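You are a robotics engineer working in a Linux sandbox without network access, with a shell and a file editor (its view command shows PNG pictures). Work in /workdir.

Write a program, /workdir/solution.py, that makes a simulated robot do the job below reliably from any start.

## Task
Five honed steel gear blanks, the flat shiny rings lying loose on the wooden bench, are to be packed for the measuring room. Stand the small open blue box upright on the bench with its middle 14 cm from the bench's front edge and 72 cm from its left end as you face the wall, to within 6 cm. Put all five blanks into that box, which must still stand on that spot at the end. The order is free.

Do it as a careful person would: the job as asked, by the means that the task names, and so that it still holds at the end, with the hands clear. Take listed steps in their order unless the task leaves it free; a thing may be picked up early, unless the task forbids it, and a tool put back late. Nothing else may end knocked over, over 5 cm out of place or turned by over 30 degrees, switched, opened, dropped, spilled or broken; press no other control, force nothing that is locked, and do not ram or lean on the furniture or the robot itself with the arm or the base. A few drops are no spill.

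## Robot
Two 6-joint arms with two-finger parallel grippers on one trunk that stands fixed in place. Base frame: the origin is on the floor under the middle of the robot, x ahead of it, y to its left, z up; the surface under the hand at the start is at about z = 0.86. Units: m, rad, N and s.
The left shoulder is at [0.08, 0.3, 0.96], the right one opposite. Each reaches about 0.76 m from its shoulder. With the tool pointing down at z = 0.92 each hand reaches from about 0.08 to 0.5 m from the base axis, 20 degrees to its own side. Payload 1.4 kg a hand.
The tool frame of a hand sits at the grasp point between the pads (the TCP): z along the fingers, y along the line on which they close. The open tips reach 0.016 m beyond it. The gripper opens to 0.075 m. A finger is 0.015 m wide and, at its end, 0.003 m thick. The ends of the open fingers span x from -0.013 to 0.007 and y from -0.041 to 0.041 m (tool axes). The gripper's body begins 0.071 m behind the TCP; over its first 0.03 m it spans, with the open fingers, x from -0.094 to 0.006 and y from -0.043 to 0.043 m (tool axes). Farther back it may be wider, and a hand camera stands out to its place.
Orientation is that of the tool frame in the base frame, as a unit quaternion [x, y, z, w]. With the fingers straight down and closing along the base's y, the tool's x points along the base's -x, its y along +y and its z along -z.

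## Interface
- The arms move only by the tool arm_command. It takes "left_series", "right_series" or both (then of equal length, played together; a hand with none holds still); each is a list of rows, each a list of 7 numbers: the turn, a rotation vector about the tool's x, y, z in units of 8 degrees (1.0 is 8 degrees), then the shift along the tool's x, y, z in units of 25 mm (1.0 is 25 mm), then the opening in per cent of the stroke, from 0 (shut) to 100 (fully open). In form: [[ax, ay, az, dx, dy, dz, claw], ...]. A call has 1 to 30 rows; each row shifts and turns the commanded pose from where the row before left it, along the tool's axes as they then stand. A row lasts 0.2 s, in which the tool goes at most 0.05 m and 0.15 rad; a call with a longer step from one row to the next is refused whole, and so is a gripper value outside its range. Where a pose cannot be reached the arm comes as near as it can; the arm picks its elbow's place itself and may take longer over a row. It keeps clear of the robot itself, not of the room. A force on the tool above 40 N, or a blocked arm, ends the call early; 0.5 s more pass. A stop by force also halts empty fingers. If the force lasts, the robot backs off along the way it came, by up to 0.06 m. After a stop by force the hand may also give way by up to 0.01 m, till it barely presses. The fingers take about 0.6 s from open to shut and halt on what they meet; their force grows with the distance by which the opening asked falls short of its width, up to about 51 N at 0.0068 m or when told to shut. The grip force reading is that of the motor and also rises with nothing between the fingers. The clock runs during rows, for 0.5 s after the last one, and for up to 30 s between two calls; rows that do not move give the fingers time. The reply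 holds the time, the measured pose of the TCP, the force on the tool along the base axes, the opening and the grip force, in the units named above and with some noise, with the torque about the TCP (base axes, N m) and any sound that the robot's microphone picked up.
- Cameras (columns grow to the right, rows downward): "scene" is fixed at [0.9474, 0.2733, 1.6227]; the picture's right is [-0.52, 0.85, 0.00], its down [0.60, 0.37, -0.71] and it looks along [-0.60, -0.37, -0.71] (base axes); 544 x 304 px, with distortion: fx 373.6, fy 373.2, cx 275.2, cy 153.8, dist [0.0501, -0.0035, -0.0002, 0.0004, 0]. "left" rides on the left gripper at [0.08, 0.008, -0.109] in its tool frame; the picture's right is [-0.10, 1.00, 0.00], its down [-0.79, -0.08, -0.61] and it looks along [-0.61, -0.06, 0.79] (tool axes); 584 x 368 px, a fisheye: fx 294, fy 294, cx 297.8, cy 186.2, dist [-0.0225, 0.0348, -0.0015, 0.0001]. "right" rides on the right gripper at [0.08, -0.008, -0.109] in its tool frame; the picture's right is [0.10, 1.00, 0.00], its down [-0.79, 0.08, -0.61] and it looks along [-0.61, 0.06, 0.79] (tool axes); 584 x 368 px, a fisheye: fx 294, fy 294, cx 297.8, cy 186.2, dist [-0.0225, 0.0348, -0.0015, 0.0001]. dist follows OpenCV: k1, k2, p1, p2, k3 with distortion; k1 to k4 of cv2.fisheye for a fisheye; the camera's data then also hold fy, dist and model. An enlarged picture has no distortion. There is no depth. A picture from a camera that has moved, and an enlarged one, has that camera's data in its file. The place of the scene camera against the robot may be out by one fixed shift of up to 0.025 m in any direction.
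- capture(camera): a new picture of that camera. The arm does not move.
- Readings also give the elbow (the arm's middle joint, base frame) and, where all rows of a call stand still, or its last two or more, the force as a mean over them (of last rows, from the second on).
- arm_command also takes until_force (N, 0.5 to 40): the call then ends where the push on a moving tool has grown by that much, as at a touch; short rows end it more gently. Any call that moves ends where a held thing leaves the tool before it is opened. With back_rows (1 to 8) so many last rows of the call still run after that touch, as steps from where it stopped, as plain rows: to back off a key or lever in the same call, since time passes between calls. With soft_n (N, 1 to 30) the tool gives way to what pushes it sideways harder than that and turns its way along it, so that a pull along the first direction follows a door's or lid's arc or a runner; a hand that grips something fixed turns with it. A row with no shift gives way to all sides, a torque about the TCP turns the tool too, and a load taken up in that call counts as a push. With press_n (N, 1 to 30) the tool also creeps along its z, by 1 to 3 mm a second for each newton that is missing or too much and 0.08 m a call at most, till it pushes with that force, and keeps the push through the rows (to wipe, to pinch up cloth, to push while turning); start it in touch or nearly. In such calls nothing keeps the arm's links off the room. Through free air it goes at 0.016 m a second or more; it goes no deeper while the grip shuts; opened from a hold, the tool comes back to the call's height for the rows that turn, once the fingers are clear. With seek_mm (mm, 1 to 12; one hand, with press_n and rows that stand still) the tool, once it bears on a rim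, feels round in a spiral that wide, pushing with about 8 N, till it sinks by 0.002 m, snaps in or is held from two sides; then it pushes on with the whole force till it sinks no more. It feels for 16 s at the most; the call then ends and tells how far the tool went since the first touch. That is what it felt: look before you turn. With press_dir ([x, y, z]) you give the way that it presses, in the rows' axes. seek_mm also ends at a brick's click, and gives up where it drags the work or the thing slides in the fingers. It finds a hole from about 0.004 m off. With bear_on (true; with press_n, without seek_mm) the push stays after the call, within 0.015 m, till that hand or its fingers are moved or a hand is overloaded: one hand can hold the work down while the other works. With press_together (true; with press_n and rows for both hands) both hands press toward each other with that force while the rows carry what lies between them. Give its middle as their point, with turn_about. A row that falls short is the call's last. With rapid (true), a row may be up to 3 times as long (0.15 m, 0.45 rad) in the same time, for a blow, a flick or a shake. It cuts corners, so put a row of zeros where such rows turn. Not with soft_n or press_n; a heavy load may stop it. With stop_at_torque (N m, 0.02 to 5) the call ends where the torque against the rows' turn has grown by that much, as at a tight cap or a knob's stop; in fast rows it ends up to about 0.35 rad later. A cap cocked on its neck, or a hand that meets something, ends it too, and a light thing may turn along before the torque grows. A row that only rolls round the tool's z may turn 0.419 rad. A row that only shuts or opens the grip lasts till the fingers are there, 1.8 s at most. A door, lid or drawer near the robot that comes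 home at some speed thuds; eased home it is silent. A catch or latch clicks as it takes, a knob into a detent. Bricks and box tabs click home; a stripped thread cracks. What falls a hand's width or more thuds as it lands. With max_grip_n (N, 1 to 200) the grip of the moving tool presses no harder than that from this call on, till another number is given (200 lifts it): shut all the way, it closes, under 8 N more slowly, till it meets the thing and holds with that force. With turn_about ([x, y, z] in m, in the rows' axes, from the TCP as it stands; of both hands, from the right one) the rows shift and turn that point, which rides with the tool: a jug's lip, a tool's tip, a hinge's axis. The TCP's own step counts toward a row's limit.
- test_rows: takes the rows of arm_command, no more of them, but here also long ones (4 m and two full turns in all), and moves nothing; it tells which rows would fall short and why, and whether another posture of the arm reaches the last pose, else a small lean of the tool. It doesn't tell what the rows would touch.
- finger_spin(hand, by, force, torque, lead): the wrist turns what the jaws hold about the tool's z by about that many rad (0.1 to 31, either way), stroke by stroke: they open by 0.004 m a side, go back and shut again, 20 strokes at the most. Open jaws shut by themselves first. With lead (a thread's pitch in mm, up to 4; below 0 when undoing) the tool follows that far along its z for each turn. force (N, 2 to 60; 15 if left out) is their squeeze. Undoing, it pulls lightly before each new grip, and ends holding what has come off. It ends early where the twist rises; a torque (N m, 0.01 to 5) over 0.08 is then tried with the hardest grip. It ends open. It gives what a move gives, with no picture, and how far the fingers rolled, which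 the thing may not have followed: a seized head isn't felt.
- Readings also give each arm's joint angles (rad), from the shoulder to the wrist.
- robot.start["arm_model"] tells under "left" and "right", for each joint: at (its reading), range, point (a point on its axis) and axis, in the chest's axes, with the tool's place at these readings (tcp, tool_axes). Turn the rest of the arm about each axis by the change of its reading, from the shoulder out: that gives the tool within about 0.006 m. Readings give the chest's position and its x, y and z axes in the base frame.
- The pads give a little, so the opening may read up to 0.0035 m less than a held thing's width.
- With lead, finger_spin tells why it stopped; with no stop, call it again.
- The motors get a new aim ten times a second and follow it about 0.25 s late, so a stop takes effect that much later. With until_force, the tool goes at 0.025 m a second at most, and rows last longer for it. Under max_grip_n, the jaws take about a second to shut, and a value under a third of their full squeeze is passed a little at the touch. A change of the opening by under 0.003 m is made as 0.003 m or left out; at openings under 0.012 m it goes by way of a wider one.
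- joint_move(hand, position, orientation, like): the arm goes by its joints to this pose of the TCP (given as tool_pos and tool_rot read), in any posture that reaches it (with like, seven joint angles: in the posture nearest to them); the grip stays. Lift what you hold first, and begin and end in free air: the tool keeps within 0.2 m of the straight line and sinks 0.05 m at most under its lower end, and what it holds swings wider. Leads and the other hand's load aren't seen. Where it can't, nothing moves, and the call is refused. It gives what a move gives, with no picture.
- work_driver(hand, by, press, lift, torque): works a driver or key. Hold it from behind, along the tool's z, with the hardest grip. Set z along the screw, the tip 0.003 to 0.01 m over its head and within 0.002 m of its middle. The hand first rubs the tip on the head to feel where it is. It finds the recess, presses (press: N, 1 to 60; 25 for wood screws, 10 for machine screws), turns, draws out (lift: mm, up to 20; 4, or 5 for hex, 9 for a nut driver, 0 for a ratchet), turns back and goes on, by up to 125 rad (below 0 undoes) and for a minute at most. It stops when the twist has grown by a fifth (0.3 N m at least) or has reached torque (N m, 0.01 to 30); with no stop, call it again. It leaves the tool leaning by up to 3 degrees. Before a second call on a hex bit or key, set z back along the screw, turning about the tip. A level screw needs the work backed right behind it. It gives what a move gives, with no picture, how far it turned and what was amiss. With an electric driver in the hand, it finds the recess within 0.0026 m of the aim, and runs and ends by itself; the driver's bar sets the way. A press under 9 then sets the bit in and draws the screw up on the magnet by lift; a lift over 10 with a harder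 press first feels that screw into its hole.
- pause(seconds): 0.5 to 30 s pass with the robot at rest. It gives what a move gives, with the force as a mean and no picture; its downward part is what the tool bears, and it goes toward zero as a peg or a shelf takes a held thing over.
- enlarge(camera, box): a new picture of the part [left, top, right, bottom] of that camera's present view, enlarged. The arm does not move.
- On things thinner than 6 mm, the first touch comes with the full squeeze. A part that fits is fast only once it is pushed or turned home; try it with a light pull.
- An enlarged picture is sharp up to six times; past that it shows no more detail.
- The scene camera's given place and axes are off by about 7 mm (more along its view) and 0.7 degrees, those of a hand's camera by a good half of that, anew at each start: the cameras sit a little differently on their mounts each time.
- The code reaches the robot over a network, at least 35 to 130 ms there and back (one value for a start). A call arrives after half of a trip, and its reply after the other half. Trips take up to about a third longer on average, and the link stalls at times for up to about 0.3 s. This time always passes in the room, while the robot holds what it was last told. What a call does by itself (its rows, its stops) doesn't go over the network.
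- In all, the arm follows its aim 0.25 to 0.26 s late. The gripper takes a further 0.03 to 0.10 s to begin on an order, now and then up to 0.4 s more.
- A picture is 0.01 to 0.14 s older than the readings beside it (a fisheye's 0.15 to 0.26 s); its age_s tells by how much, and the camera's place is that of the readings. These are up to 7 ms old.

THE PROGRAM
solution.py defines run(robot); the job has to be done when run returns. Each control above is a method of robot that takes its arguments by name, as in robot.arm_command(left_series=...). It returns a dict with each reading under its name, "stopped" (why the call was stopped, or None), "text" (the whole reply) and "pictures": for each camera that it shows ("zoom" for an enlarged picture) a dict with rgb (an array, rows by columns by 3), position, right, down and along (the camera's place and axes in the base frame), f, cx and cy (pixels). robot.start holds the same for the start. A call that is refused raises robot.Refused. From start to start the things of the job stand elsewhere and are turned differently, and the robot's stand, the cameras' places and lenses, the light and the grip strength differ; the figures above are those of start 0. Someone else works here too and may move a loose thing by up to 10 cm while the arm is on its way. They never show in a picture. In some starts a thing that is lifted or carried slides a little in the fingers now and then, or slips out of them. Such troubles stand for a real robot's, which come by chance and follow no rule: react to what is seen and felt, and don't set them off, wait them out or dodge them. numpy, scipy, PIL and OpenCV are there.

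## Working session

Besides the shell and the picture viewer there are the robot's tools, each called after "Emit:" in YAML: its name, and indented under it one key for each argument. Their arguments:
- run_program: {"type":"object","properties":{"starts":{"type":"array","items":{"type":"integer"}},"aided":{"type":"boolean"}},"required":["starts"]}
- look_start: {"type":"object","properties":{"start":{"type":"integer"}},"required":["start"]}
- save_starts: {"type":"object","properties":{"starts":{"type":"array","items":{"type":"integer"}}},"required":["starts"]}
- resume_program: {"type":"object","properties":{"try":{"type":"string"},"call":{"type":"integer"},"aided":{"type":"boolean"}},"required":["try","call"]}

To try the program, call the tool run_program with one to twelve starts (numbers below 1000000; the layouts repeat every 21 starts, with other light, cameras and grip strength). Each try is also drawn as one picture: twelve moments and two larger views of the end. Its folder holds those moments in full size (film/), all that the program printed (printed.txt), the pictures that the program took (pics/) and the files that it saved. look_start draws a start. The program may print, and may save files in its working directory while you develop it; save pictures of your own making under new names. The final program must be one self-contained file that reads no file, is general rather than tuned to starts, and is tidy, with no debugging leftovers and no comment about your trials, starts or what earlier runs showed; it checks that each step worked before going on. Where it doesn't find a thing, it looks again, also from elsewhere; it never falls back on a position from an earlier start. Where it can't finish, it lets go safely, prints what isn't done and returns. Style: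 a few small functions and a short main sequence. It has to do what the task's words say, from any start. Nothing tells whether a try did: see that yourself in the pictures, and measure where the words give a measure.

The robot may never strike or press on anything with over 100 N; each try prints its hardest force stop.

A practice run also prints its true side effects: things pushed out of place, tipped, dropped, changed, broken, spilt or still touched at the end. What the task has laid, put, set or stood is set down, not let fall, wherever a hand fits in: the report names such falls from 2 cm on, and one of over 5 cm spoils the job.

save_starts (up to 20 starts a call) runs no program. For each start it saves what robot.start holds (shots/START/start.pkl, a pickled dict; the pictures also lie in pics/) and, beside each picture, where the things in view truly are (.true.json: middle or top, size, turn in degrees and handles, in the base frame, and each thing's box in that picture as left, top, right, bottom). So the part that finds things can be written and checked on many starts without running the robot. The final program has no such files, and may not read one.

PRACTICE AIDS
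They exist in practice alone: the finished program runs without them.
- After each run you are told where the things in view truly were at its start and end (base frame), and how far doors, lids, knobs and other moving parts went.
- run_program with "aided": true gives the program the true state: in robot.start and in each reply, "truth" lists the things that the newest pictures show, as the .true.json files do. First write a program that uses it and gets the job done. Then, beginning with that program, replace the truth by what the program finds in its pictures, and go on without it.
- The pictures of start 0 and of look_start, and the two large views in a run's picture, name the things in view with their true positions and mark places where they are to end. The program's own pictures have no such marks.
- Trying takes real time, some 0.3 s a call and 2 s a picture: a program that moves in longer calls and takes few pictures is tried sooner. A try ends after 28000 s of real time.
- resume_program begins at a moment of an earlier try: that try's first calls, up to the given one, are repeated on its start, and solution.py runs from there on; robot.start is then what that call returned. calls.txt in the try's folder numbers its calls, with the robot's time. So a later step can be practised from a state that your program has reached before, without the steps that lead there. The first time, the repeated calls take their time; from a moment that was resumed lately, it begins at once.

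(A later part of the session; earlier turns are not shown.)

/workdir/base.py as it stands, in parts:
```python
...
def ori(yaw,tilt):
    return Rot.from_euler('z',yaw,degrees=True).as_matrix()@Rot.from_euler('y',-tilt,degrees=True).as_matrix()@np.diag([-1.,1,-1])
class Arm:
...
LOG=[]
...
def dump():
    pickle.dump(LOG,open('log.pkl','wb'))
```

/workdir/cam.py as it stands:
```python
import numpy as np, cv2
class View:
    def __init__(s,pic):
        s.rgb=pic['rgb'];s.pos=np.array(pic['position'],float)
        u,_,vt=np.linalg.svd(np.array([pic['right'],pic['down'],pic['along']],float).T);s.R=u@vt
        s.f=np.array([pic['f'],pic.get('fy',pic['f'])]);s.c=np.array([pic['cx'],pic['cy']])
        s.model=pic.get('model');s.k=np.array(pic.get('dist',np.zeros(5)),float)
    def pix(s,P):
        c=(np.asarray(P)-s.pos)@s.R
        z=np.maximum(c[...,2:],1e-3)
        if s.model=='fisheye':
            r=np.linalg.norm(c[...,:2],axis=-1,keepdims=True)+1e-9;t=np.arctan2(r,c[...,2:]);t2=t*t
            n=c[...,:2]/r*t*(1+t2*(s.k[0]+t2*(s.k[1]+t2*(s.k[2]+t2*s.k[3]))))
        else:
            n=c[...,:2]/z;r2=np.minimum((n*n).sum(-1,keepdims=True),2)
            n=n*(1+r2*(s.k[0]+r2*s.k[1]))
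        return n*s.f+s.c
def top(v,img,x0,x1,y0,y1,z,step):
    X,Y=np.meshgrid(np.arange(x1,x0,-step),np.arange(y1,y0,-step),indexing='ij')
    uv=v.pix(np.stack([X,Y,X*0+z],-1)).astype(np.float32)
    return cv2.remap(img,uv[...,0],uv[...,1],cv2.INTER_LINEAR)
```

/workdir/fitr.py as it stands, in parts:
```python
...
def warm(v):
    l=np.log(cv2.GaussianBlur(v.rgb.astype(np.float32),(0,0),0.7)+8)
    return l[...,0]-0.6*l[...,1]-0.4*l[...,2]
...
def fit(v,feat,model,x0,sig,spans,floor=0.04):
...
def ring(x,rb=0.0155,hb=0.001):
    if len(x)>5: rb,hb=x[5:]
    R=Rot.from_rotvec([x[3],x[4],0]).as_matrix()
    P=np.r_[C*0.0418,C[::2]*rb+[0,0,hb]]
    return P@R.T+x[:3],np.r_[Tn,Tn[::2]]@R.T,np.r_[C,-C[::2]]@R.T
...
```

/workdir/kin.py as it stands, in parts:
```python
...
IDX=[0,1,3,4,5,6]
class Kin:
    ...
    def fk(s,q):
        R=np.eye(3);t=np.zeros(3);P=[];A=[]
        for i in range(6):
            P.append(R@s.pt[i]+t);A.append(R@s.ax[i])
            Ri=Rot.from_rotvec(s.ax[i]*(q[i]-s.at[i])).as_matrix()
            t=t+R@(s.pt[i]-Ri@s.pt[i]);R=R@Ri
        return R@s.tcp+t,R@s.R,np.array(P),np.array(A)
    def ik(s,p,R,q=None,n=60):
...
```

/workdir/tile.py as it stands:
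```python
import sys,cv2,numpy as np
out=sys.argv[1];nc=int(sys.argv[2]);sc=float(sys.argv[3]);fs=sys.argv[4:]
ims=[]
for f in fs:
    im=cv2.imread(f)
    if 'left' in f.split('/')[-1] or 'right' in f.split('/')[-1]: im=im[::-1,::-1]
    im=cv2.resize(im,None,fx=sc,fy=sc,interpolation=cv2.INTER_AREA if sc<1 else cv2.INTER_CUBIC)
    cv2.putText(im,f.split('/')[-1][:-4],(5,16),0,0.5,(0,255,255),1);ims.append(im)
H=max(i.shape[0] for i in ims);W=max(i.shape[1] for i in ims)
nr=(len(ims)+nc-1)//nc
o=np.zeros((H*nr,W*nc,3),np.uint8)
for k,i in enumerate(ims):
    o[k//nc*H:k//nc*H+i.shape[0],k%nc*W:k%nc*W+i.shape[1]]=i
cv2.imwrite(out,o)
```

```bash
cd /workdir; cat > an1.py <<'E'
from fitr import *
from kin import *
from scipy.optimize import least_squares
def ring5(x): return ring(x,0.015,0.0)
for st in [1,11,13,26]:
    L=pickle.load(open(f'runs/005_start{st}/log.pkl','rb'))
    for side in ['left','right']:
        k=Kin(L[0]['model'][side],np.array([0,0,0.96]))
        E=[];prev=None
        for l in L:
            if l['tag']=='move' and l['side']==side:
                r=l['r'];q=np.array(r[side+'_joint angles'])[IDX]
                p=np.array(r[side+'_tool_pos']);R=Rot.from_quat(r[side+'_tool_rot']).as_matrix()
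                qm,_=k.ik(p,R,q);qc,_=k.ik(*l['cmd'],q)
                if prev is not None:E.append(np.r_[qc-qm,qm-prev,np.linalg.norm(k.fk(q)[0]-p)])
                prev=qm
        E=np.array(E)
        print(st,side,'fkerr',E[:,12].max().round(4),'lag+',np.array([np.median(E[E[:,6+j]>0.02,j]) for j in range(6)])*1000,'lag-',np.array([np.median(E[E[:,6+j]<-0.02,j]) for j in range(6)])*1000, 'sd',np.array([np.std((E[:,j]*np.sign(E[:,6+j]))[abs(E[:,6+j])>0.02]) for j in range(6)]).round(4)*1000)
        obs=[]
        for l in L:
            if l['tag']=='ring' and l['side']==side:
                v=View(l['pic']);F=warm(v);c=l['c']+[0,0,0.005]
                x,qq,e,r,w=fit(v,F,ring5,np.r_[c,0,0],np.array([.02,.02,.02,.1,.1]),[40,28,16,10,5,3,3])
                r=l['r'];p=np.array(r[side+'_tool_pos']);R=Rot.from_quat(r[side+'_tool_rot']).as_matrix()
                q,_=k.ik(p,R,np.array(r[side+'_joint angles'])[IDX])
                Rc=Rot.from_rotvec([x[3],x[4],0]).as_matrix()
                if qq>0.6: obs.append((q,R.T@(x[:3]-p),R.T@Rc[:,2],c))
                if st==13:print('   q %.2f'%qq,'dpos',((x[:3]-c)*1000).round(1),'tilt',np.degrees(x[3:5]).round(1))
        def res(z):
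            o=[]
            for q,pt,nt,c in obs:
                p,R,_,_=k.fk(q+z[:6]);o.append(np.r_[(p+R@(pt+z[6:9])-c)/0.001,(R@nt)[:2]/0.01])
            return np.r_[np.ravel(o),z[:6]/0.05,z[6:9]/0.004]
        z=least_squares(res,np.zeros(9));rr=z.fun[:-9].reshape(-1,5)
        print('     n',len(obs),'dq deg',np.degrees(z.x[:6]).round(1),'cam',(z.x[6:]*1000).round(1),'rms',np.sqrt((rr**2).mean(0)).round(2))
E
python3 an1.py; python3 tile.py viz/a.png 3 0.9 $(ls runs/005_start{1,11,13,26}/pics/0[1-9]*left.png)
```

```text
1 left fkerr 0.0009 lag+ [ 2.0116 11.2871 -0.0724  6.1239  6.8298  5.3887] lag- [ -3.5104  -1.6192 -11.2283  -0.4058  -2.8749  -5.9886] sd [ 2.3  9.  12.7  6.2  3.1  3.1]
     n 12 dq deg [-0.1  0.4 -0.5  0.9 -0.8  0.2] cam [-0.4 -1.2 -2.6] rms [0.2  0.52 0.58 0.62 0.66]
1 right fkerr 0.0007 lag+ [ 0.0006  8.6365 10.3776  1.2471  5.725   0.7317] lag- [-4.948  -8.3449 -5.4538  3.5429 -6.0243 -6.659 ] sd [3.9 5.9 8.8 6.5 2.9 4.3]
     n 8 dq deg [ 0.5 -1.   1.3 -1.8  1.2 -0.7] cam [ 0.4  1.2 -5.5] rms [1.07 1.31 1.81 1.15 0.72]
11 left fkerr 0.001 lag+ [2.4619 4.4231 7.1065 7.5257 7.0474 9.445 ] lag- [ -3.1104  -9.149  -10.9904   1.2355  -5.8748  -4.5564] sd [ 3.3  6.3 10.   7.4  2.4  4.1]
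     n 12 dq deg [-0.2  0.6 -0.9  1.7 -0.4 -0.2] cam [-1.3 -0.8 -1.4] rms [0.35 0.84 0.73 0.48 0.86]
11 right fkerr 0.0007 lag+ [ 5.5552 11.3479  1.7911  9.0605  3.9574  6.3473] lag- [ -3.5576  -4.1922 -14.0812   1.6104  -5.7267  -3.3469] sd [2.8 6.5 8.7 7.7 2.3 3.4]
     n 8 dq deg [-0.2  2.2 -2.9  5.1 -0.7 -3.4] cam [-3.7 -2.2 -2.1] rms [1.58 2.97 2.6  2.65 1.01]
13 left fkerr 0.001 lag+ [ 4.8851 10.247   6.2866  4.0799  8.8536  7.05  ] lag- [ -1.3262 -10.2987  -6.532   -0.0198  -5.3458  -3.9924] sd [2.6 6.9 7.5 4.9 4.1 3.4]
   q 0.92 dpos [ 6.3 -2.7  6.5] tilt [-0.  -2.5]
   q 0.77 dpos [ 3.9 -1.4  6.3] tilt [-0.1 -2.6]
   q 0.75 dpos [ 5.1 -2.2  4.9] tilt [ 0.1 -2.5]
   q 0.80 dpos [ 1.9 -0.9  7.6] tilt [-0.2 -2.7]
   q 0.94 dpos [ 7.1 -5.9  7.2] tilt [-0.4 -2.7]
   q 0.77 dpos [ 4.9 -2.   7.4] tilt [-0.3 -2.7]
   q 0.76 dpos [ 6.7 -3.3  6.5] tilt [-0.1 -2.5]
   q 0.84 dpos [ 2.4 -1.1  9.1] tilt [-0.4 -2.7]
   q 0.93 dpos [ 4.4 -9.4  8.1] tilt [-1.1 -2.3]
   q 0.78 dpos [ 2.8 -5.5  8.2] tilt [-1.2 -2.1]
   q 0.75 dpos [ 4.3 -7.3  6.9] tilt [-1.  -2.3]
   q 0.82 dpos [ 1.5 -3.8  9.1] tilt [-1.1 -2.2]
     n 12 dq deg [-0.   1.1 -1.1  2.1  0.4  0.7] cam [-0.9  2.3  2. ] rms [0.67 1.33 1.1  0.75 0.43]
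13 right fkerr 0.0008 lag+ [ 4.0477  8.7842  2.5784 11.8838  5.6552  6.2468] lag- [ -3.5606  -9.6698 -13.0007  -3.8911  -4.9979  -6.2696] sd [ 1.1  6.6 10.6  6.9  1.4  3.3]
   q 0.71 dpos [4.3 5.2 4. ] tilt [ 0.9 -3.2]
   q 0.68 dpos [ 3.5 -0.2  2.8] tilt [ 0.4 -3.6]
   q 0.68 dpos [6.8 0.2 0.9] tilt [ 0.6 -4. ]
   q 0.73 dpos [-1.2  3.7  3.4] tilt [ 0.3 -3.1]
   q 0.80 dpos [ 9.5  0.8 16.3] tilt [ 0.4 -4.3]
   q 0.66 dpos [ 3.5 -3.4  4.2] tilt [-0.3 -3.7]
   q 0.68 dpos [11.1 -2.4  7.9] tilt [-0.  -4.9]
   q 0.75 dpos [-0.8  1.5  4.7] tilt [-0.4 -3.4]
     n 8 dq deg [-0.1  2.2 -2.4  3.9  0.5  2.5] cam [-6.7  2.6  0. ] rms [1.36 2.05 2.7  0.74 0.4 ]
26 left fkerr 0.0009 lag+ [3.6194 7.4958 6.1921 4.4513 5.5482 6.5812] lag- [-3.3653 -9.9417 -5.4796 -3.5982 -7.2178 -3.2882] sd [2.4 7.  9.2 6.7 2.8 4.1]
     n 12 dq deg [ 0.   0.7 -1.   2.1  0.1 -3.1] cam [ 0.9  3.6 -7.2] rms [1.39 2.74 1.18 0.67 0.79]
26 right fkerr 0.0009 lag+ [ 5.779  11.5499  1.0506  9.988   5.4227 -0.4723] lag- [ -2.5816  -9.2249 -13.2493   2.2919  -5.0599  -7.7956] sd [3.2 6.6 7.8 5.8 2.8 4.4]
     n 8 dq deg [-0.6  0.4 -0.6  1.7 -1.8 -2.4] cam [-0.8  2.3 -5.3] rms [0.56 1.17 0.98 0.72 0.2 ]
```

View /workdir/viz/a.png

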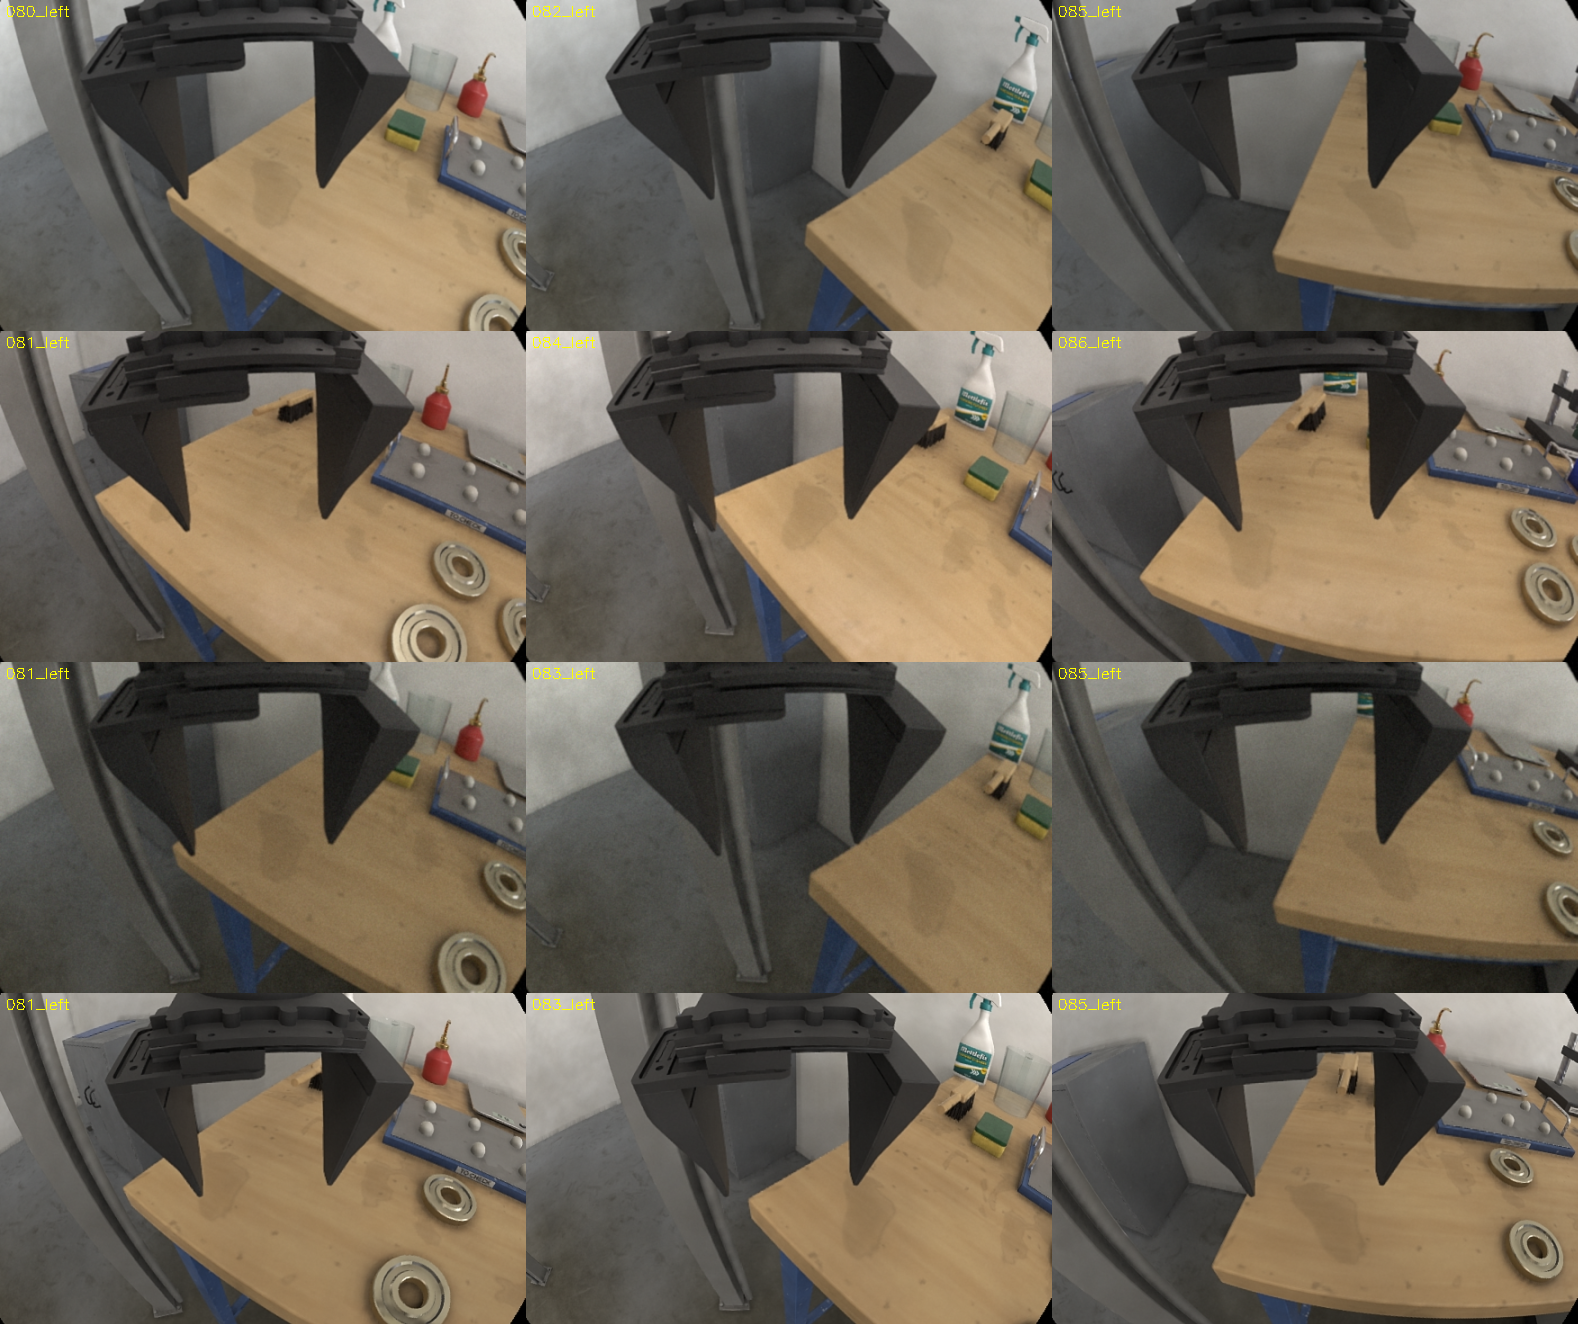

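```bash
cd /workdir; cat > lay.py <<'E'
import json,numpy as np
def layout(s):
    th={}
    for k in range(s%21,40,21):
      for c in ['scene','left','right']:
        for t in json.load(open(f'/workdir/shots/{k}/pics/000_{c}.true.json'))['things']:
            th[(t['name'],tuple(t.get('centre',t.get('top',[0]))))]=t
    T=list(th.values())
    top=[t['top'] for t in T if 'bench top' in t['name']]
    top=top[0] if top else [0.79,-0.13,0.86]
    box=[t for t in T if t['name']=='sample box'][0]
    return dict(goal=np.array([top[0]-0.26,top[1]+0.08]),box=np.array(box['centre'][:2]),yaw=(box['yaw']+90)%180-90,rings=np.array([t['centre'][:2] for t in T if 'blank' in t['name']]),trays=np.array([t['centre'][:2] for t in T if 'tray' in t['name']]))
E
cat > reach.py <<'E'
from kin import *
from lay import *
np.set_printoptions(precision=3,suppress=True,linewidth=170)
d=pickle.load(open('shots/0/start.pkl','rb'))
K={s:Kin(d['arm_model'][s],np.array(d['chest position'])) for s in ('left','right')}
def mint(side,p,yaw):
    q=None
    for t in range(10,70,2):
        q,ok=K[side].ik(np.array(p),ori(yaw,t),None)
        if ok and q[2]>0.3 and abs(q[3])<1.43: return t
    return 99
for s in range(21):
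    l=layout(s);g=l['goal'];o=[]
    for side,sg in (('left',1),('right',-1)):
        o.append([mint(side,[g[0]-0.005,g[1]+sg*0.016,z],0) for z in (0.88,0.93,0.97)])
    r=[]
    for c in l['rings']:
        sg=np.sign(c[1]);b=np.degrees(np.arctan2(c[1]-0.3*sg,c[0]-0.06))
        r.append(int(sg*mint('left' if sg>0 else 'right',[*c,0.91],b)))
    print(s,g,'place L,R',o,'pick',sorted(r),'box',l['box'],l['yaw'],'gap',np.linalg.norm(l['rings']-g,axis=1).min().round(3))
E
python3 reach.py
(cat base.py; sed -n '3,/^def ori/p' kin.py | head -n -1) > solution.py; cat >> solution.py <<'E'
def run(robot):
    A={s:Arm(robot,s) for s in('left','right')}
    K={s:Kin(robot.start['arm_model'][s],np.array(robot.start['chest position'])) for s in A}
    LOG.append(dict(tag='start',model=robot.start['arm_model'],truth=robot.start['truth']))
    def go(a,p,R,claw=100,tag='move'):
        q,ok=K[a.side].ik(np.array(p),R)
        if not ok or q[2]<0.3: print('skip',p);return False
        a.go(p,R,claw=claw,still=1)
        return True
    def log(tag,a,pic): LOG.append(dict(tag=tag,side=a.side,pic=pic,r={k:v for k,v in a.r.items() if k not in('pictures','text')}))
    for s,a in A.items(): go(a,a.p+[0,0,0.1],ori(0,15))
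    for s,a in A.items():
        sg=1 if s=='left' else -1
        go(a,[0.42,0.4*sg,1.0],ori(0,10))
        log('tips',a,robot.enlarge(camera=s,box=[170,70,430,230])['pictures']['zoom'])
        go(a,[0.30,0.46*sg,1.04],ori(-10*sg,25))
        log('rest',a,robot.capture(camera=s)['pictures'][s])
    log('scene',a,robot.capture(camera='scene')['pictures']['scene'])
    b=[t for t in robot.start['truth'] if 'box' in t['name']][0];c=np.array(b['centre'])
    a=A['right'];be=np.arctan2(c[1]+0.3,c[0]-0.06);u=np.array([np.cos(be),np.sin(be),0])
    go(a,[0.4,-0.25,1.02],ori(20,25))
    for back,z,tl,claw in [(0.2,1.02,30,100),(0.08,1.02,38,100),(0.03,0.98,45,50),(0.0,0.975,42,35)]:
        p=c-back*u;p[2]=z
        if go(a,p,ori(np.degrees(be),tl),claw):
            log('box',a,robot.capture(camera='right')['pictures']['right'])
            log('boxz',a,robot.enlarge(camera='right',box=[110,0,480,300])['pictures']['zoom'])
    dump()
E
```

```text
0 [ 0.43 -0.15] place L,R [[32, 38, 44], [10, 10, 10]] pick [-12, -10, 10, 10, 10] box [ 0.632 -0.114] 7.0 gap 0.148
1 [ 0.53 -0.05] place L,R [[30, 34, 38], [14, 20, 24]] pick [-14, -10, 10, 10, 16] box [ 0.674 -0.128] 23.0 gap 0.153
2 [0.48 0.  ] place L,R [[10, 16, 22], [10, 16, 22]] pick [-10, -10, 10, 10, 10] box [ 0.628 -0.05 ] -90.0 gap 0.136
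3 [ 0.48 -0.05] place L,R [[18, 24, 30], [10, 10, 16]] pick [-10, -10, 10, 10, 10] box [ 0.681 -0.131] -36.0 gap 0.157
4 [0.48 0.  ] place L,R [[10, 16, 22], [10, 16, 22]] pick [-10, -10, 10, 10, 10] box [ 0.68  -0.083] -90.0 gap 0.117
5 [0.48 0.  ] place L,R [[10, 16, 22], [10, 16, 22]] pick [-12, -10, 10, 10, 14] box [ 0.646 -0.053] 11.0 gap 0.144
6 [ 0.43 -0.05] place L,R [[10, 14, 22], [10, 10, 10]] pick [-10, -10, 10, 10, 10] box [ 0.628 -0.061] 37.0 gap 0.148
7 [0.53 0.  ] place L,R [[20, 26, 30], [20, 26, 30]] pick [-20, -10, 10, 14, 22] box [ 0.728 -0.061] 88.0 gap 0.121
8 [ 0.48 -0.1 ] place L,R [[28, 34, 40], [10, 10, 12]] pick [-10, -10, 10, 10, 10] box [ 0.684 -0.156] -42.0 gap 0.178
9 [0.48 0.  ] place L,R [[10, 16, 22], [10, 16, 22]] pick [-12, -10, 10, 10, 10] box [ 0.693 -0.046] -29.0 gap 0.147
10 [ 0.48 -0.05] place L,R [[18, 24, 30], [10, 10, 16]] pick [-22, -10, 10, 10, 10] box [ 0.627 -0.032] -76.0 gap 0.136
11 [0.48 0.1 ] place L,R [[10, 10, 12], [28, 34, 40]] pick [-12, -10, 10, 10, 10] box [0.678 0.069] -89.0 gap 0.122
12 [ 0.48 -0.05] place L,R [[18, 24, 30], [10, 10, 16]] pick [-16, -10, 10, 10, 16] box [ 0.693 -0.183] 1.0 gap 0.123
13 [ 0.53 -0.05] place L,R [[30, 34, 38], [14, 20, 24]] pick [-20, -10, 10, 18, 18] box [ 0.631 -0.06 ] 68.0 gap 0.159
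14 [0.53 0.05] place L,R [[14, 20, 24], [30, 34, 38]] pick [-24, -10, 10, 16, 22] box [0.639 0.039] 61.0 gap 0.165
15 [0.53 0.05] place L,R [[14, 20, 24], [30, 34, 38]] pick [-14, -10, 10, 10, 12] box [ 0.665 -0.015] -7.0 gap 0.148
16 [ 0.48 -0.1 ] place L,R [[28, 34, 40], [10, 10, 12]] pick [-34, -10, 10, 12, 14] box [ 0.671 -0.071] 26.0 gap 0.177
17 [0.53 0.05] place L,R [[14, 20, 24], [30, 34, 38]] pick [-10, -10, 10, 10, 10] box [ 0.588 -0.051] 18.0 gap 0.138
18 [0.48 0.  ] place L,R [[10, 16, 22], [10, 16, 22]] pick [-12, -10, 10, 10, 10] box [ 0.581 -0.057] 62.0 gap 0.173
19 [0.48 0.  ] place L,R [[10, 16, 22], [10, 16, 22]] pick [-10, -10, 10, 10, 10] box [ 0.688 -0.047] -85.0 gap 0.142
20 [0.48 0.  ] place L,R [[10, 16, 22], [10, 16, 22]] pick [-10, -10, 10, 10, 10] box [ 0.693 -0.063] -90.0 gap 0.125
```

Emit:
run_program:
  starts: [17,18,33,35]
  aided: true

```text
start 17: the program ran to its end; ended at 21 s after 24 calls; force stops 0; side effects: none; picture: runs/006_start17/film.png
truly, at the start (base frame, m): sample box middle [0.588, -0.051, 0.9], turned 18.0 degrees; checking bench top top [0.79, -0.03, 0.86], turned 90.0 degrees; honed gear blank middle [0.423, 0.315, 0.866], turned -6.0 degrees; honed gear blank middle [0.543, 0.328, 0.866], turned 173.0 degrees; honed gear blank middle [0.447, -0.116, 0.866], turned -157.0 degrees; honed gear blank middle [0.552, -0.264, 0.866], turned -85.0 degrees; honed gear blank middle [0.521, 0.188, 0.866], turned -175.0 degrees; top bench drawer middle [0.596, -0.52, 0.71], slid to 0.0 (shut 0.0, open 0.42); green peg tray middle [0.749, -0.365, 0.893], turned -90.0 degrees; blue peg tray middle [0.749, 0.305, 0.893], turned -90.0 degrees
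truly, at the end (base frame, m): sample box middle [0.588, -0.051, 0.9], turned 18.0 degrees; checking bench top top [0.79, -0.03, 0.86], turned 90.0 degrees; honed gear blank middle [0.423, 0.315, 0.866], turned -6.0 degrees; honed gear blank middle [0.543, 0.328, 0.866], turned 173.0 degrees; honed gear blank middle [0.447, -0.116, 0.866], turned -157.0 degrees; honed gear blank middle [0.552, -0.264, 0.866], turned -85.0 degrees; honed gear blank middle [0.521, 0.188, 0.866], turned -175.0 degrees; green peg tray middle [0.749, -0.365, 0.893], turned -90.0 degrees; gauge plunger middle [0.953, -0.03, 1.056], slid to -0.0 (shut 0.0, open 0.028); parts scale tare button middle [0.923, 0.155, 0.879], slid to -0.0 (shut 0.0, open 0.002); blue peg tray middle [0.749, 0.305, 0.893], turned -90.0 degrees
truly, parts that move: top bench drawer slides from 0 (shut) to 420 (open) mm: 0 at the start, 0 to 0 on the way, 0 at the end; gauge plunger slides from 0 (shut) to 28 (open) mm: -0 at the start, -0 to -0 on the way, -0 at the end; parts scale tare button slides from 0 (shut) to 2 (open) mm: -0 at the start, -0 to -0 on the way, -0 at the end
left t 1.6 cmd [0.3068 0.2995 0.986 ] err [ 0.0005  0.0013 -0.0041] [ 0.1286  0.5225 -0.0987] F [2.9, -0.2, 1.3] w 0.075 0.2 None []
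right t 3.3 cmd [ 0.3983 -0.2987  0.9856] err [-0.0011  0.     -0.0051] [0.0538 0.9915 0.4692] F [-0.3, -0.1, -2.5] w 0.075 0.2 None []
left t 5.3 cmd [0.42 0.4  1.  ] err [-0.0001 -0.0001  0.0007] [ 0.4565 -0.5548  0.0399] F [-4.8, -2.8, -3.2] w 0.075 0.1 None []
left t 7.3 cmd [0.3  0.46 1.04] err [ 0.0011  0.003  -0.0011] [0.4204 0.1552 0.2175] F [2.5, 1.4, 1.5] w 0.075 0.0 None []
right t 9.1 cmd [ 0.42 -0.4   1.  ] err [ 0.     -0.0015 -0.0003] [-0.5608 -0.3266 -0.1641] F [-5.0, 1.6, -2.0] w 0.075 0.1 None []
right t 11.0 cmd [ 0.3  -0.46  1.04] err [ 0.0036 -0.0022 -0.0001] [-0.5516  0.3685 -0.238 ] F [2.2, -1.5, 2.8] w 0.075 0.1 None []
right t 13.8 cmd [ 0.4  -0.25  1.02] err [-0.0029 -0.0005  0.0005] [-0.0787  0.2189  0.4106] F [-3.7, -0.7, -2.7] w 0.075 0.1 None []
right t 15.4 cmd [ 0.4071 -0.1363  1.02  ] err [-0.0026 -0.0008 -0.0004] [0.0129 0.2762 0.3848] F [-3.7, -1.6, -2.9] w 0.075 0.0 None []
right t 17.6 cmd [ 0.5156 -0.0851  1.02  ] err [-0.0039 -0.0017  0.0021] [-0.0484  0.0796  0.0295] F [-4.1, -2.0, -1.9] w 0.075 0.0 None []
right t 19.3 cmd [ 0.5609 -0.0638  0.98  ] err [-0.0022 -0.0019  0.0072] [ 0.0939 -0.5439 -0.13  ] F [-2.2, -1.1, 2.1] w 0.038 0.1 None []
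right t 20.9 cmd [ 0.588 -0.051  0.975] err [-0.0011 -0.0013  0.0053] [ 0.1498 -0.6318 -0.1217] F [-7.3, -3.3, -2.3] w 0.026 0.1 None []

start 18: the program ran to its end; ended at 20 s after 24 calls; force stops 0; side effects: none; picture: runs/006_start18/film.png
truly, at the start (base frame, m): sample box middle [0.581, -0.057, 0.9], turned -118.0 degrees; checking bench top top [0.74, -0.08, 0.86], turned 90.0 degrees; honed gear blank middle [0.389, 0.282, 0.866], turned 176.0 degrees; honed gear blank middle [0.549, 0.291, 0.866], turned -168.0 degrees; honed gear blank middle [0.406, -0.294, 0.866], turned 110.0 degrees; honed gear blank middle [0.556, -0.302, 0.866], turned 61.0 degrees; honed gear blank middle [0.504, 0.171, 0.866], turned -171.0 degrees; top bench drawer middle [0.546, -0.57, 0.71], slid to 0.0 (shut 0.0, open 0.42); blue peg tray middle [0.74, 0.292, 0.893], turned -90.0 degrees; green peg tray middle [0.74, -0.378, 0.893], turned -90.0 degrees
truly, at the end (base frame, m): sample box middle [0.581, -0.057, 0.9], turned -118.0 degrees; checking bench top top [0.74, -0.08, 0.86], turned 90.0 degrees; honed gear blank middle [0.389, 0.282, 0.866], turned 176.0 degrees; honed gear blank middle [0.549, 0.291, 0.866], turned -168.0 degrees; honed gear blank middle [0.406, -0.294, 0.866], turned 110.0 degrees; honed gear blank middle [0.556, -0.302, 0.866], turned 61.0 degrees; honed gear blank middle [0.504, 0.171, 0.866], turned -171.0 degrees; gauge plunger middle [0.903, -0.08, 1.056], slid to -0.0 (shut 0.0, open 0.028); green peg tray middle [0.74, -0.378, 0.893], turned -90.0 degrees; blue peg tray middle [0.74, 0.292, 0.893], turned -90.0 degrees; parts scale tare button middle [0.914, 0.142, 0.879], slid to -0.0 (shut 0.0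, open 0.002)
truly, parts that move: top bench drawer slides from 0 (shut) to 420 (open) mm: 0 at the start, 0 to 0 on the way, 0 at the end; gauge plunger slides from 0 (shut) to 28 (open) mm: -0 at the start, -0 to -0 on the way, -0 at the end; parts scale tare button slides from 0 (shut) to 2 (open) mm: -0 at the start, -0 to -0 on the way, -0 at the end
left t 1.6 cmd [0.3012 0.3021 0.9882] err [-0.0007  0.     -0.0036] [0.0986 0.1816 0.1285] F [-0.7, -1.8, -1.7] w 0.075 0.1 None []
right t 3.1 cmd [ 0.3067 -0.2978  0.9847] err [-0.0011  0.0011 -0.0031] [0.2123 0.6362 0.1435] F [2.2, 0.2, 1.2] w 0.075 0.1 None []
left t 5.1 cmd [0.42 0.4  1.  ] err [-0.002   0.0004  0.0015] [ 0.3424 -0.3266  0.03  ] F [-3.1, -1.9, -1.4] w 0.075 0.0 None []
left t 7.0 cmd [0.3  0.46 1.04] err [ 0.0021  0.0044 -0.0014] [ 0.7479 -0.0981  0.7665] F [2.2, 1.9, 2.1] w 0.075 0.0 None []
right t 9.0 cmd [ 0.42 -0.4   1.  ] err [-0.0011  0.0012  0.0007] [-0.3424 -0.5548 -0.03  ] F [-5.7, 2.3, -2.9] w 0.075 0.1 None []
right t 10.8 cmd [ 0.3  -0.46  1.04] err [ 0.0024 -0.0028 -0.0017] [-0.5713  0.0296 -0.0215] F [2.4, -1.7, 1.7] w 0.075 0.0 None []
right t 13.3 cmd [ 0.4  -0.25  1.02] err [-0.0048 -0.0011  0.0021] [ 0.2982  0.0833 -0.1195] F [-3.2, -1.1, -2.6] w 0.075 0.0 None []
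right t 14.9 cmd [ 0.3997 -0.1415  1.02  ] err [-0.0049 -0.0031  0.0009] [0.1491 0.4499 0.4231] F [-5.5, -3.1, -3.6] w 0.075 0.1 None []
right t 16.6 cmd [ 0.5085 -0.0908  1.02  ] err [-0.0029 -0.0031  0.0042] [0.2595 0.037  0.126 ] F [1.7, 0.5, 2.0] w 0.075 0.2 None []
right t 18.1 cmd [ 0.5538 -0.0697  0.98  ] err [-0.0003 -0.002   0.0069] [ 0.3526 -0.333  -0.0212] F [-5.4, -2.0, -0.1] w 0.038 0.1 None []
right t 19.4 cmd [ 0.581 -0.057  0.975] err [-0.001  -0.002   0.0043] [ 0.4054 -0.4233 -0.0214] F [-12.7, -5.3, -3.6] w 0.026 0.0 None []

start 33: the program ran to its end; ended at 19 s after 21 calls; force stops 0; side effects: none; picture: runs/006_start33/film.png
truly, at the start (base frame, m): sample box middle [0.693, -0.183, 0.9], turned -179.0 degrees; checking bench top top [0.74, -0.13, 0.86], turned 90.0 degrees; honed gear blank middle [0.438, 0.183, 0.866], turned 64.0 degrees; honed gear blank middle [0.56, 0.163, 0.866], turned 90.0 degrees; honed gear blank middle [0.439, -0.367, 0.866], turned 3.0 degrees; honed gear blank middle [0.569, -0.412, 0.866], turned -74.0 degrees; honed gear blank middle [0.49, 0.073, 0.866], turned 90.0 degrees; sponge middle [0.74, 0.423, 0.876]; blue peg tray middle [0.74, 0.178, 0.893], turned -90.0 degrees; top bench drawer middle [0.546, -0.62, 0.71], slid to 0.0 (shut 0.0, open 0.42)
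truly, at the end (base frame, m): sample box middle [0.693, -0.183, 0.9], turned -179.0 degrees; checking bench top top [0.74, -0.13, 0.86], turned 90.0 degrees; honed gear blank middle [0.438, 0.183, 0.866], turned 64.0 degrees; honed gear blank middle [0.56, 0.163, 0.866], turned 90.0 degrees; honed gear blank middle [0.439, -0.367, 0.866], turned 3.0 degrees; honed gear blank middle [0.569, -0.412, 0.866], turned -74.0 degrees; honed gear blank middle [0.49, 0.073, 0.866], turned 90.0 degrees; gauge plunger middle [0.903, -0.13, 1.056], slid to -0.0 (shut 0.0, open 0.028); green peg tray middle [0.74, -0.492, 0.893], turned -90.0 degrees; parts scale tare button middle [0.914, 0.028, 0.879], slid to -0.0 (shut 0.0, open 0.002); demagnetiser switch middle [0.918, -0.462, 0.899], turned to 0.0 degrees (shut 0.0, open 90.0); blue peg tray middle [0.74, 0.178, 0.893], turned -90.0 degrees
truly, parts that move: top bench drawer slides from 0 (shut) to 420 (open) mm: 0 at the start, 0 to 0 on the way, 0 at the end; gauge plunger slides from 0 (shut) to 28 (open) mm: -0 at the start, -0 to -0 on the way, -0 at the end; parts scale tare button slides from 0 (shut) to 2 (open) mm: -0 at the start, -0 to -0 on the way, -0 at the end; demagnetiser switch turns from 0 (shut) to 90 (open) degrees: 0 at the start, 0 to 0 on the way, 0 at the end
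left t 1.6 cmd [0.3988 0.3012 0.9864] err [-0.0006 -0.0002 -0.0054] [0.   0.75 0.  ] F [-0.6, -0.4, -3.1] w 0.075 0.0 None []
right t 3.2 cmd [ 0.3053 -0.3004  0.9843] err [-0.0013 -0.0006 -0.0045] [0.0986 0.1816 0.1285] F [0.2, -0.4, -1.5] w 0.075 0.1 None []
left t 4.8 cmd [0.42 0.4  1.  ] err [-0.0024  0.      0.001 ] [ 0.2083 -0.5548  0.2482] F [-5.2, -1.6, -2.8] w 0.075 0.1 None []
left t 6.8 cmd [0.3  0.46 1.04] err [ 0.0013  0.0015 -0.0002] [0.0763 0.0729 0.1455] F [2.5, 1.7, 1.9] w 0.075 0.0 None []
right t 9.0 cmd [ 0.42 -0.4   1.  ] err [-0.0014  0.0017  0.    ] [-0.3125 -0.0983 -0.3725] F [-5.6, 1.7, -2.0] w 0.075 0.0 None []
right t 11.0 cmd [ 0.3  -0.46  1.04] err [ 0.0019 -0.0022 -0.0012] [-0.1285 -0.0439 -0.3953] F [3.8, -2.4, 2.2] w 0.075 0.2 None []
right t 13.6 cmd [ 0.4  -0.25  1.02] err [-0.003   0.0003 -0.0007] [-0.078   0.3576  0.2851] F [-4.4, -0.8, -1.5] w 0.075 0.1 None []
right t 15.2 cmd [ 0.4963 -0.2194  1.02  ] err [-0.0038 -0.0022  0.0007] [0.0696 0.3141 0.2513] F [-7.7, -1.6, -4.4] w 0.075 0.0 None []
right t 17.3 cmd [ 0.6143 -0.1975  1.02  ] err [ 0.0002 -0.0004  0.0033] [ 0.0615 -0.2106 -0.0206] F [5.8, 0.3, 2.7] w 0.075 0.2 None []
right t 18.9 cmd [ 0.6635 -0.1885  0.98  ] err [ 0.0002 -0.0002  0.0109] [ 0.2294 -1.1041  0.0174] F [-1.8, 0.1, 0.0] w 0.0381 0.1 None []
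skip [ 0.693 -0.183  0.975]

start 35: the program ran to its end; ended at 15 s after 15 calls; force stops 0; side effects: none; picture: runs/006_start35/film.png
truly, at the start (base frame, m): sample box middle [0.639, 0.039, 0.9], turned -119.0 degrees; checking bench top top [0.79, -0.03, 0.86], turned 90.0 degrees; honed gear blank middle [0.442, 0.304, 0.866], turned -3.0 degrees; honed gear blank middle [0.607, 0.347, 0.866], turned 7.0 degrees; honed gear blank middle [0.477, -0.174, 0.866], turned 67.0 degrees; honed gear blank middle [0.602, -0.206, 0.866], turned -112.0 degrees; honed gear blank middle [0.567, 0.211, 0.866], turned 138.0 degrees; top bench drawer middle [0.596, -0.52, 0.71], slid to 0.0 (shut 0.0, open 0.42); blue peg tray middle [0.79, 0.341, 0.893], turned -90.0 degrees; green peg tray middle [0.79, -0.329, 0.893], turned -90.0 degrees
truly, at the end (base frame, m): sample box middle [0.639, 0.039, 0.9], turned -119.0 degrees; checking bench top top [0.79, -0.03, 0.86], turned 90.0 degrees; honed gear blank middle [0.442, 0.304, 0.866], turned -3.0 degrees; honed gear blank middle [0.607, 0.347, 0.866], turned 7.0 degrees; honed gear blank middle [0.477, -0.174, 0.866], turned 67.0 degrees; honed gear blank middle [0.602, -0.206, 0.866], turned -112.0 degrees; honed gear blank middle [0.567, 0.211, 0.866], turned 138.0 degrees
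truly, parts that move: top bench drawer slides from 0 (shut) to 420 (open) mm: 0 at the start, 0 to 0 on the way, 0 at the end
left t 1.6 cmd [0.3995 0.3007 0.9862] err [-0.0006  0.0008 -0.0059] [ 0.015   0.8637 -0.1137] F [1.4, -0.7, -1.3] w 0.0751 0.1 None []
right t 3.1 cmd [ 0.3944 -0.2992  0.9853] err [-0.0002  0.0011 -0.0034] [0.326  0.75   0.1585] F [-0.9, -0.2, -3.7] w 0.0751 0.1 None []
left t 4.6 cmd [0.42 0.4  1.  ] err [-0.0008 -0.0005  0.0027] [ 0.2283 -0.4407  0.02  ] F [1.6, 0.0, 2.0] w 0.0751 0.2 None []
left t 6.5 cmd [0.3  0.46 1.04] err [ 0.0015  0.0034 -0.0008] [0.0829 0.434  0.2602] F [4.9, 2.2, 3.6] w 0.0751 0.0 None []
right t 8.1 cmd [ 0.42 -0.4   1.  ] err [-0.0007 -0.001   0.0018] [-0.3125 -0.4407 -0.3724] F [-6.9, 2.4, -4.3] w 0.0751 0.2 None []
right t 9.9 cmd [ 0.3  -0.46  1.04] err [ 0.0013 -0.0035  0.0009] [-0.6364 -0.0884 -0.7418] F [3.2, -2.0, 1.5] w 0.0751 0.0 None []
right t 12.4 cmd [ 0.4  -0.25  1.02] err [-0.0037 -0.0006 -0.0007] [0.2137 0.6364 0.3671] F [-3.5, 0.1, -1.5] w 0.0751 0.1 None []
right t 14.5 cmd [ 0.4664 -0.0621  1.02  ] err [-0.0008 -0.0014  0.0017] [0.4369 0.0566 0.2806] F [-5.7, -2.4, -2.9] w 0.0751 0.1 None []
skip [ 0.57   -0.0014  1.02  ]
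skip [0.6131 0.0238 0.98  ]
skip [0.639 0.039 0.975]
```

```bash
cd /workdir; cat > showlog.py <<'E'
import sys,pickle,cv2,numpy as np
out,nc,W=sys.argv[1],int(sys.argv[2]),int(sys.argv[3]);tags=sys.argv[4].split(',')
ims=[]
for f in sys.argv[5:]:
    for i,l in enumerate(pickle.load(open(f+'/log.pkl','rb'))):
        if l['tag'] in tags:
            im=l['pic']['rgb'][:,:,::-1]
            if l['tag']!='scene': im=im[::-1,::-1]
            im=cv2.resize(im,None,fx=W/im.shape[1],fy=W/im.shape[1],interpolation=cv2.INTER_AREA)
            cv2.putText(im,f"{f.split('_')[-1]} {i} {l['tag']}",(5,16),0,0.5,(0,255,255),1);ims.append(im)
rows=[]
for i in range(0,len(ims),nc):
    r=ims[i:i+nc];H=max(x.shape[0] for x in r);o=np.zeros((H,W*nc,3),np.uint8)
    for k,x in enumerate(r):o[:x.shape[0],k*W:(k+1)*W]=x
    rows.append(o)
cv2.imwrite(out,np.vstack(rows))
E
python3 showlog.py viz/a.png 4 440 box,boxz runs/006_start17 runs/006_start18;python3 showlog.py viz/b.png 5 380 tips,rest,scene runs/006_start*
```

```text
(no output)
```

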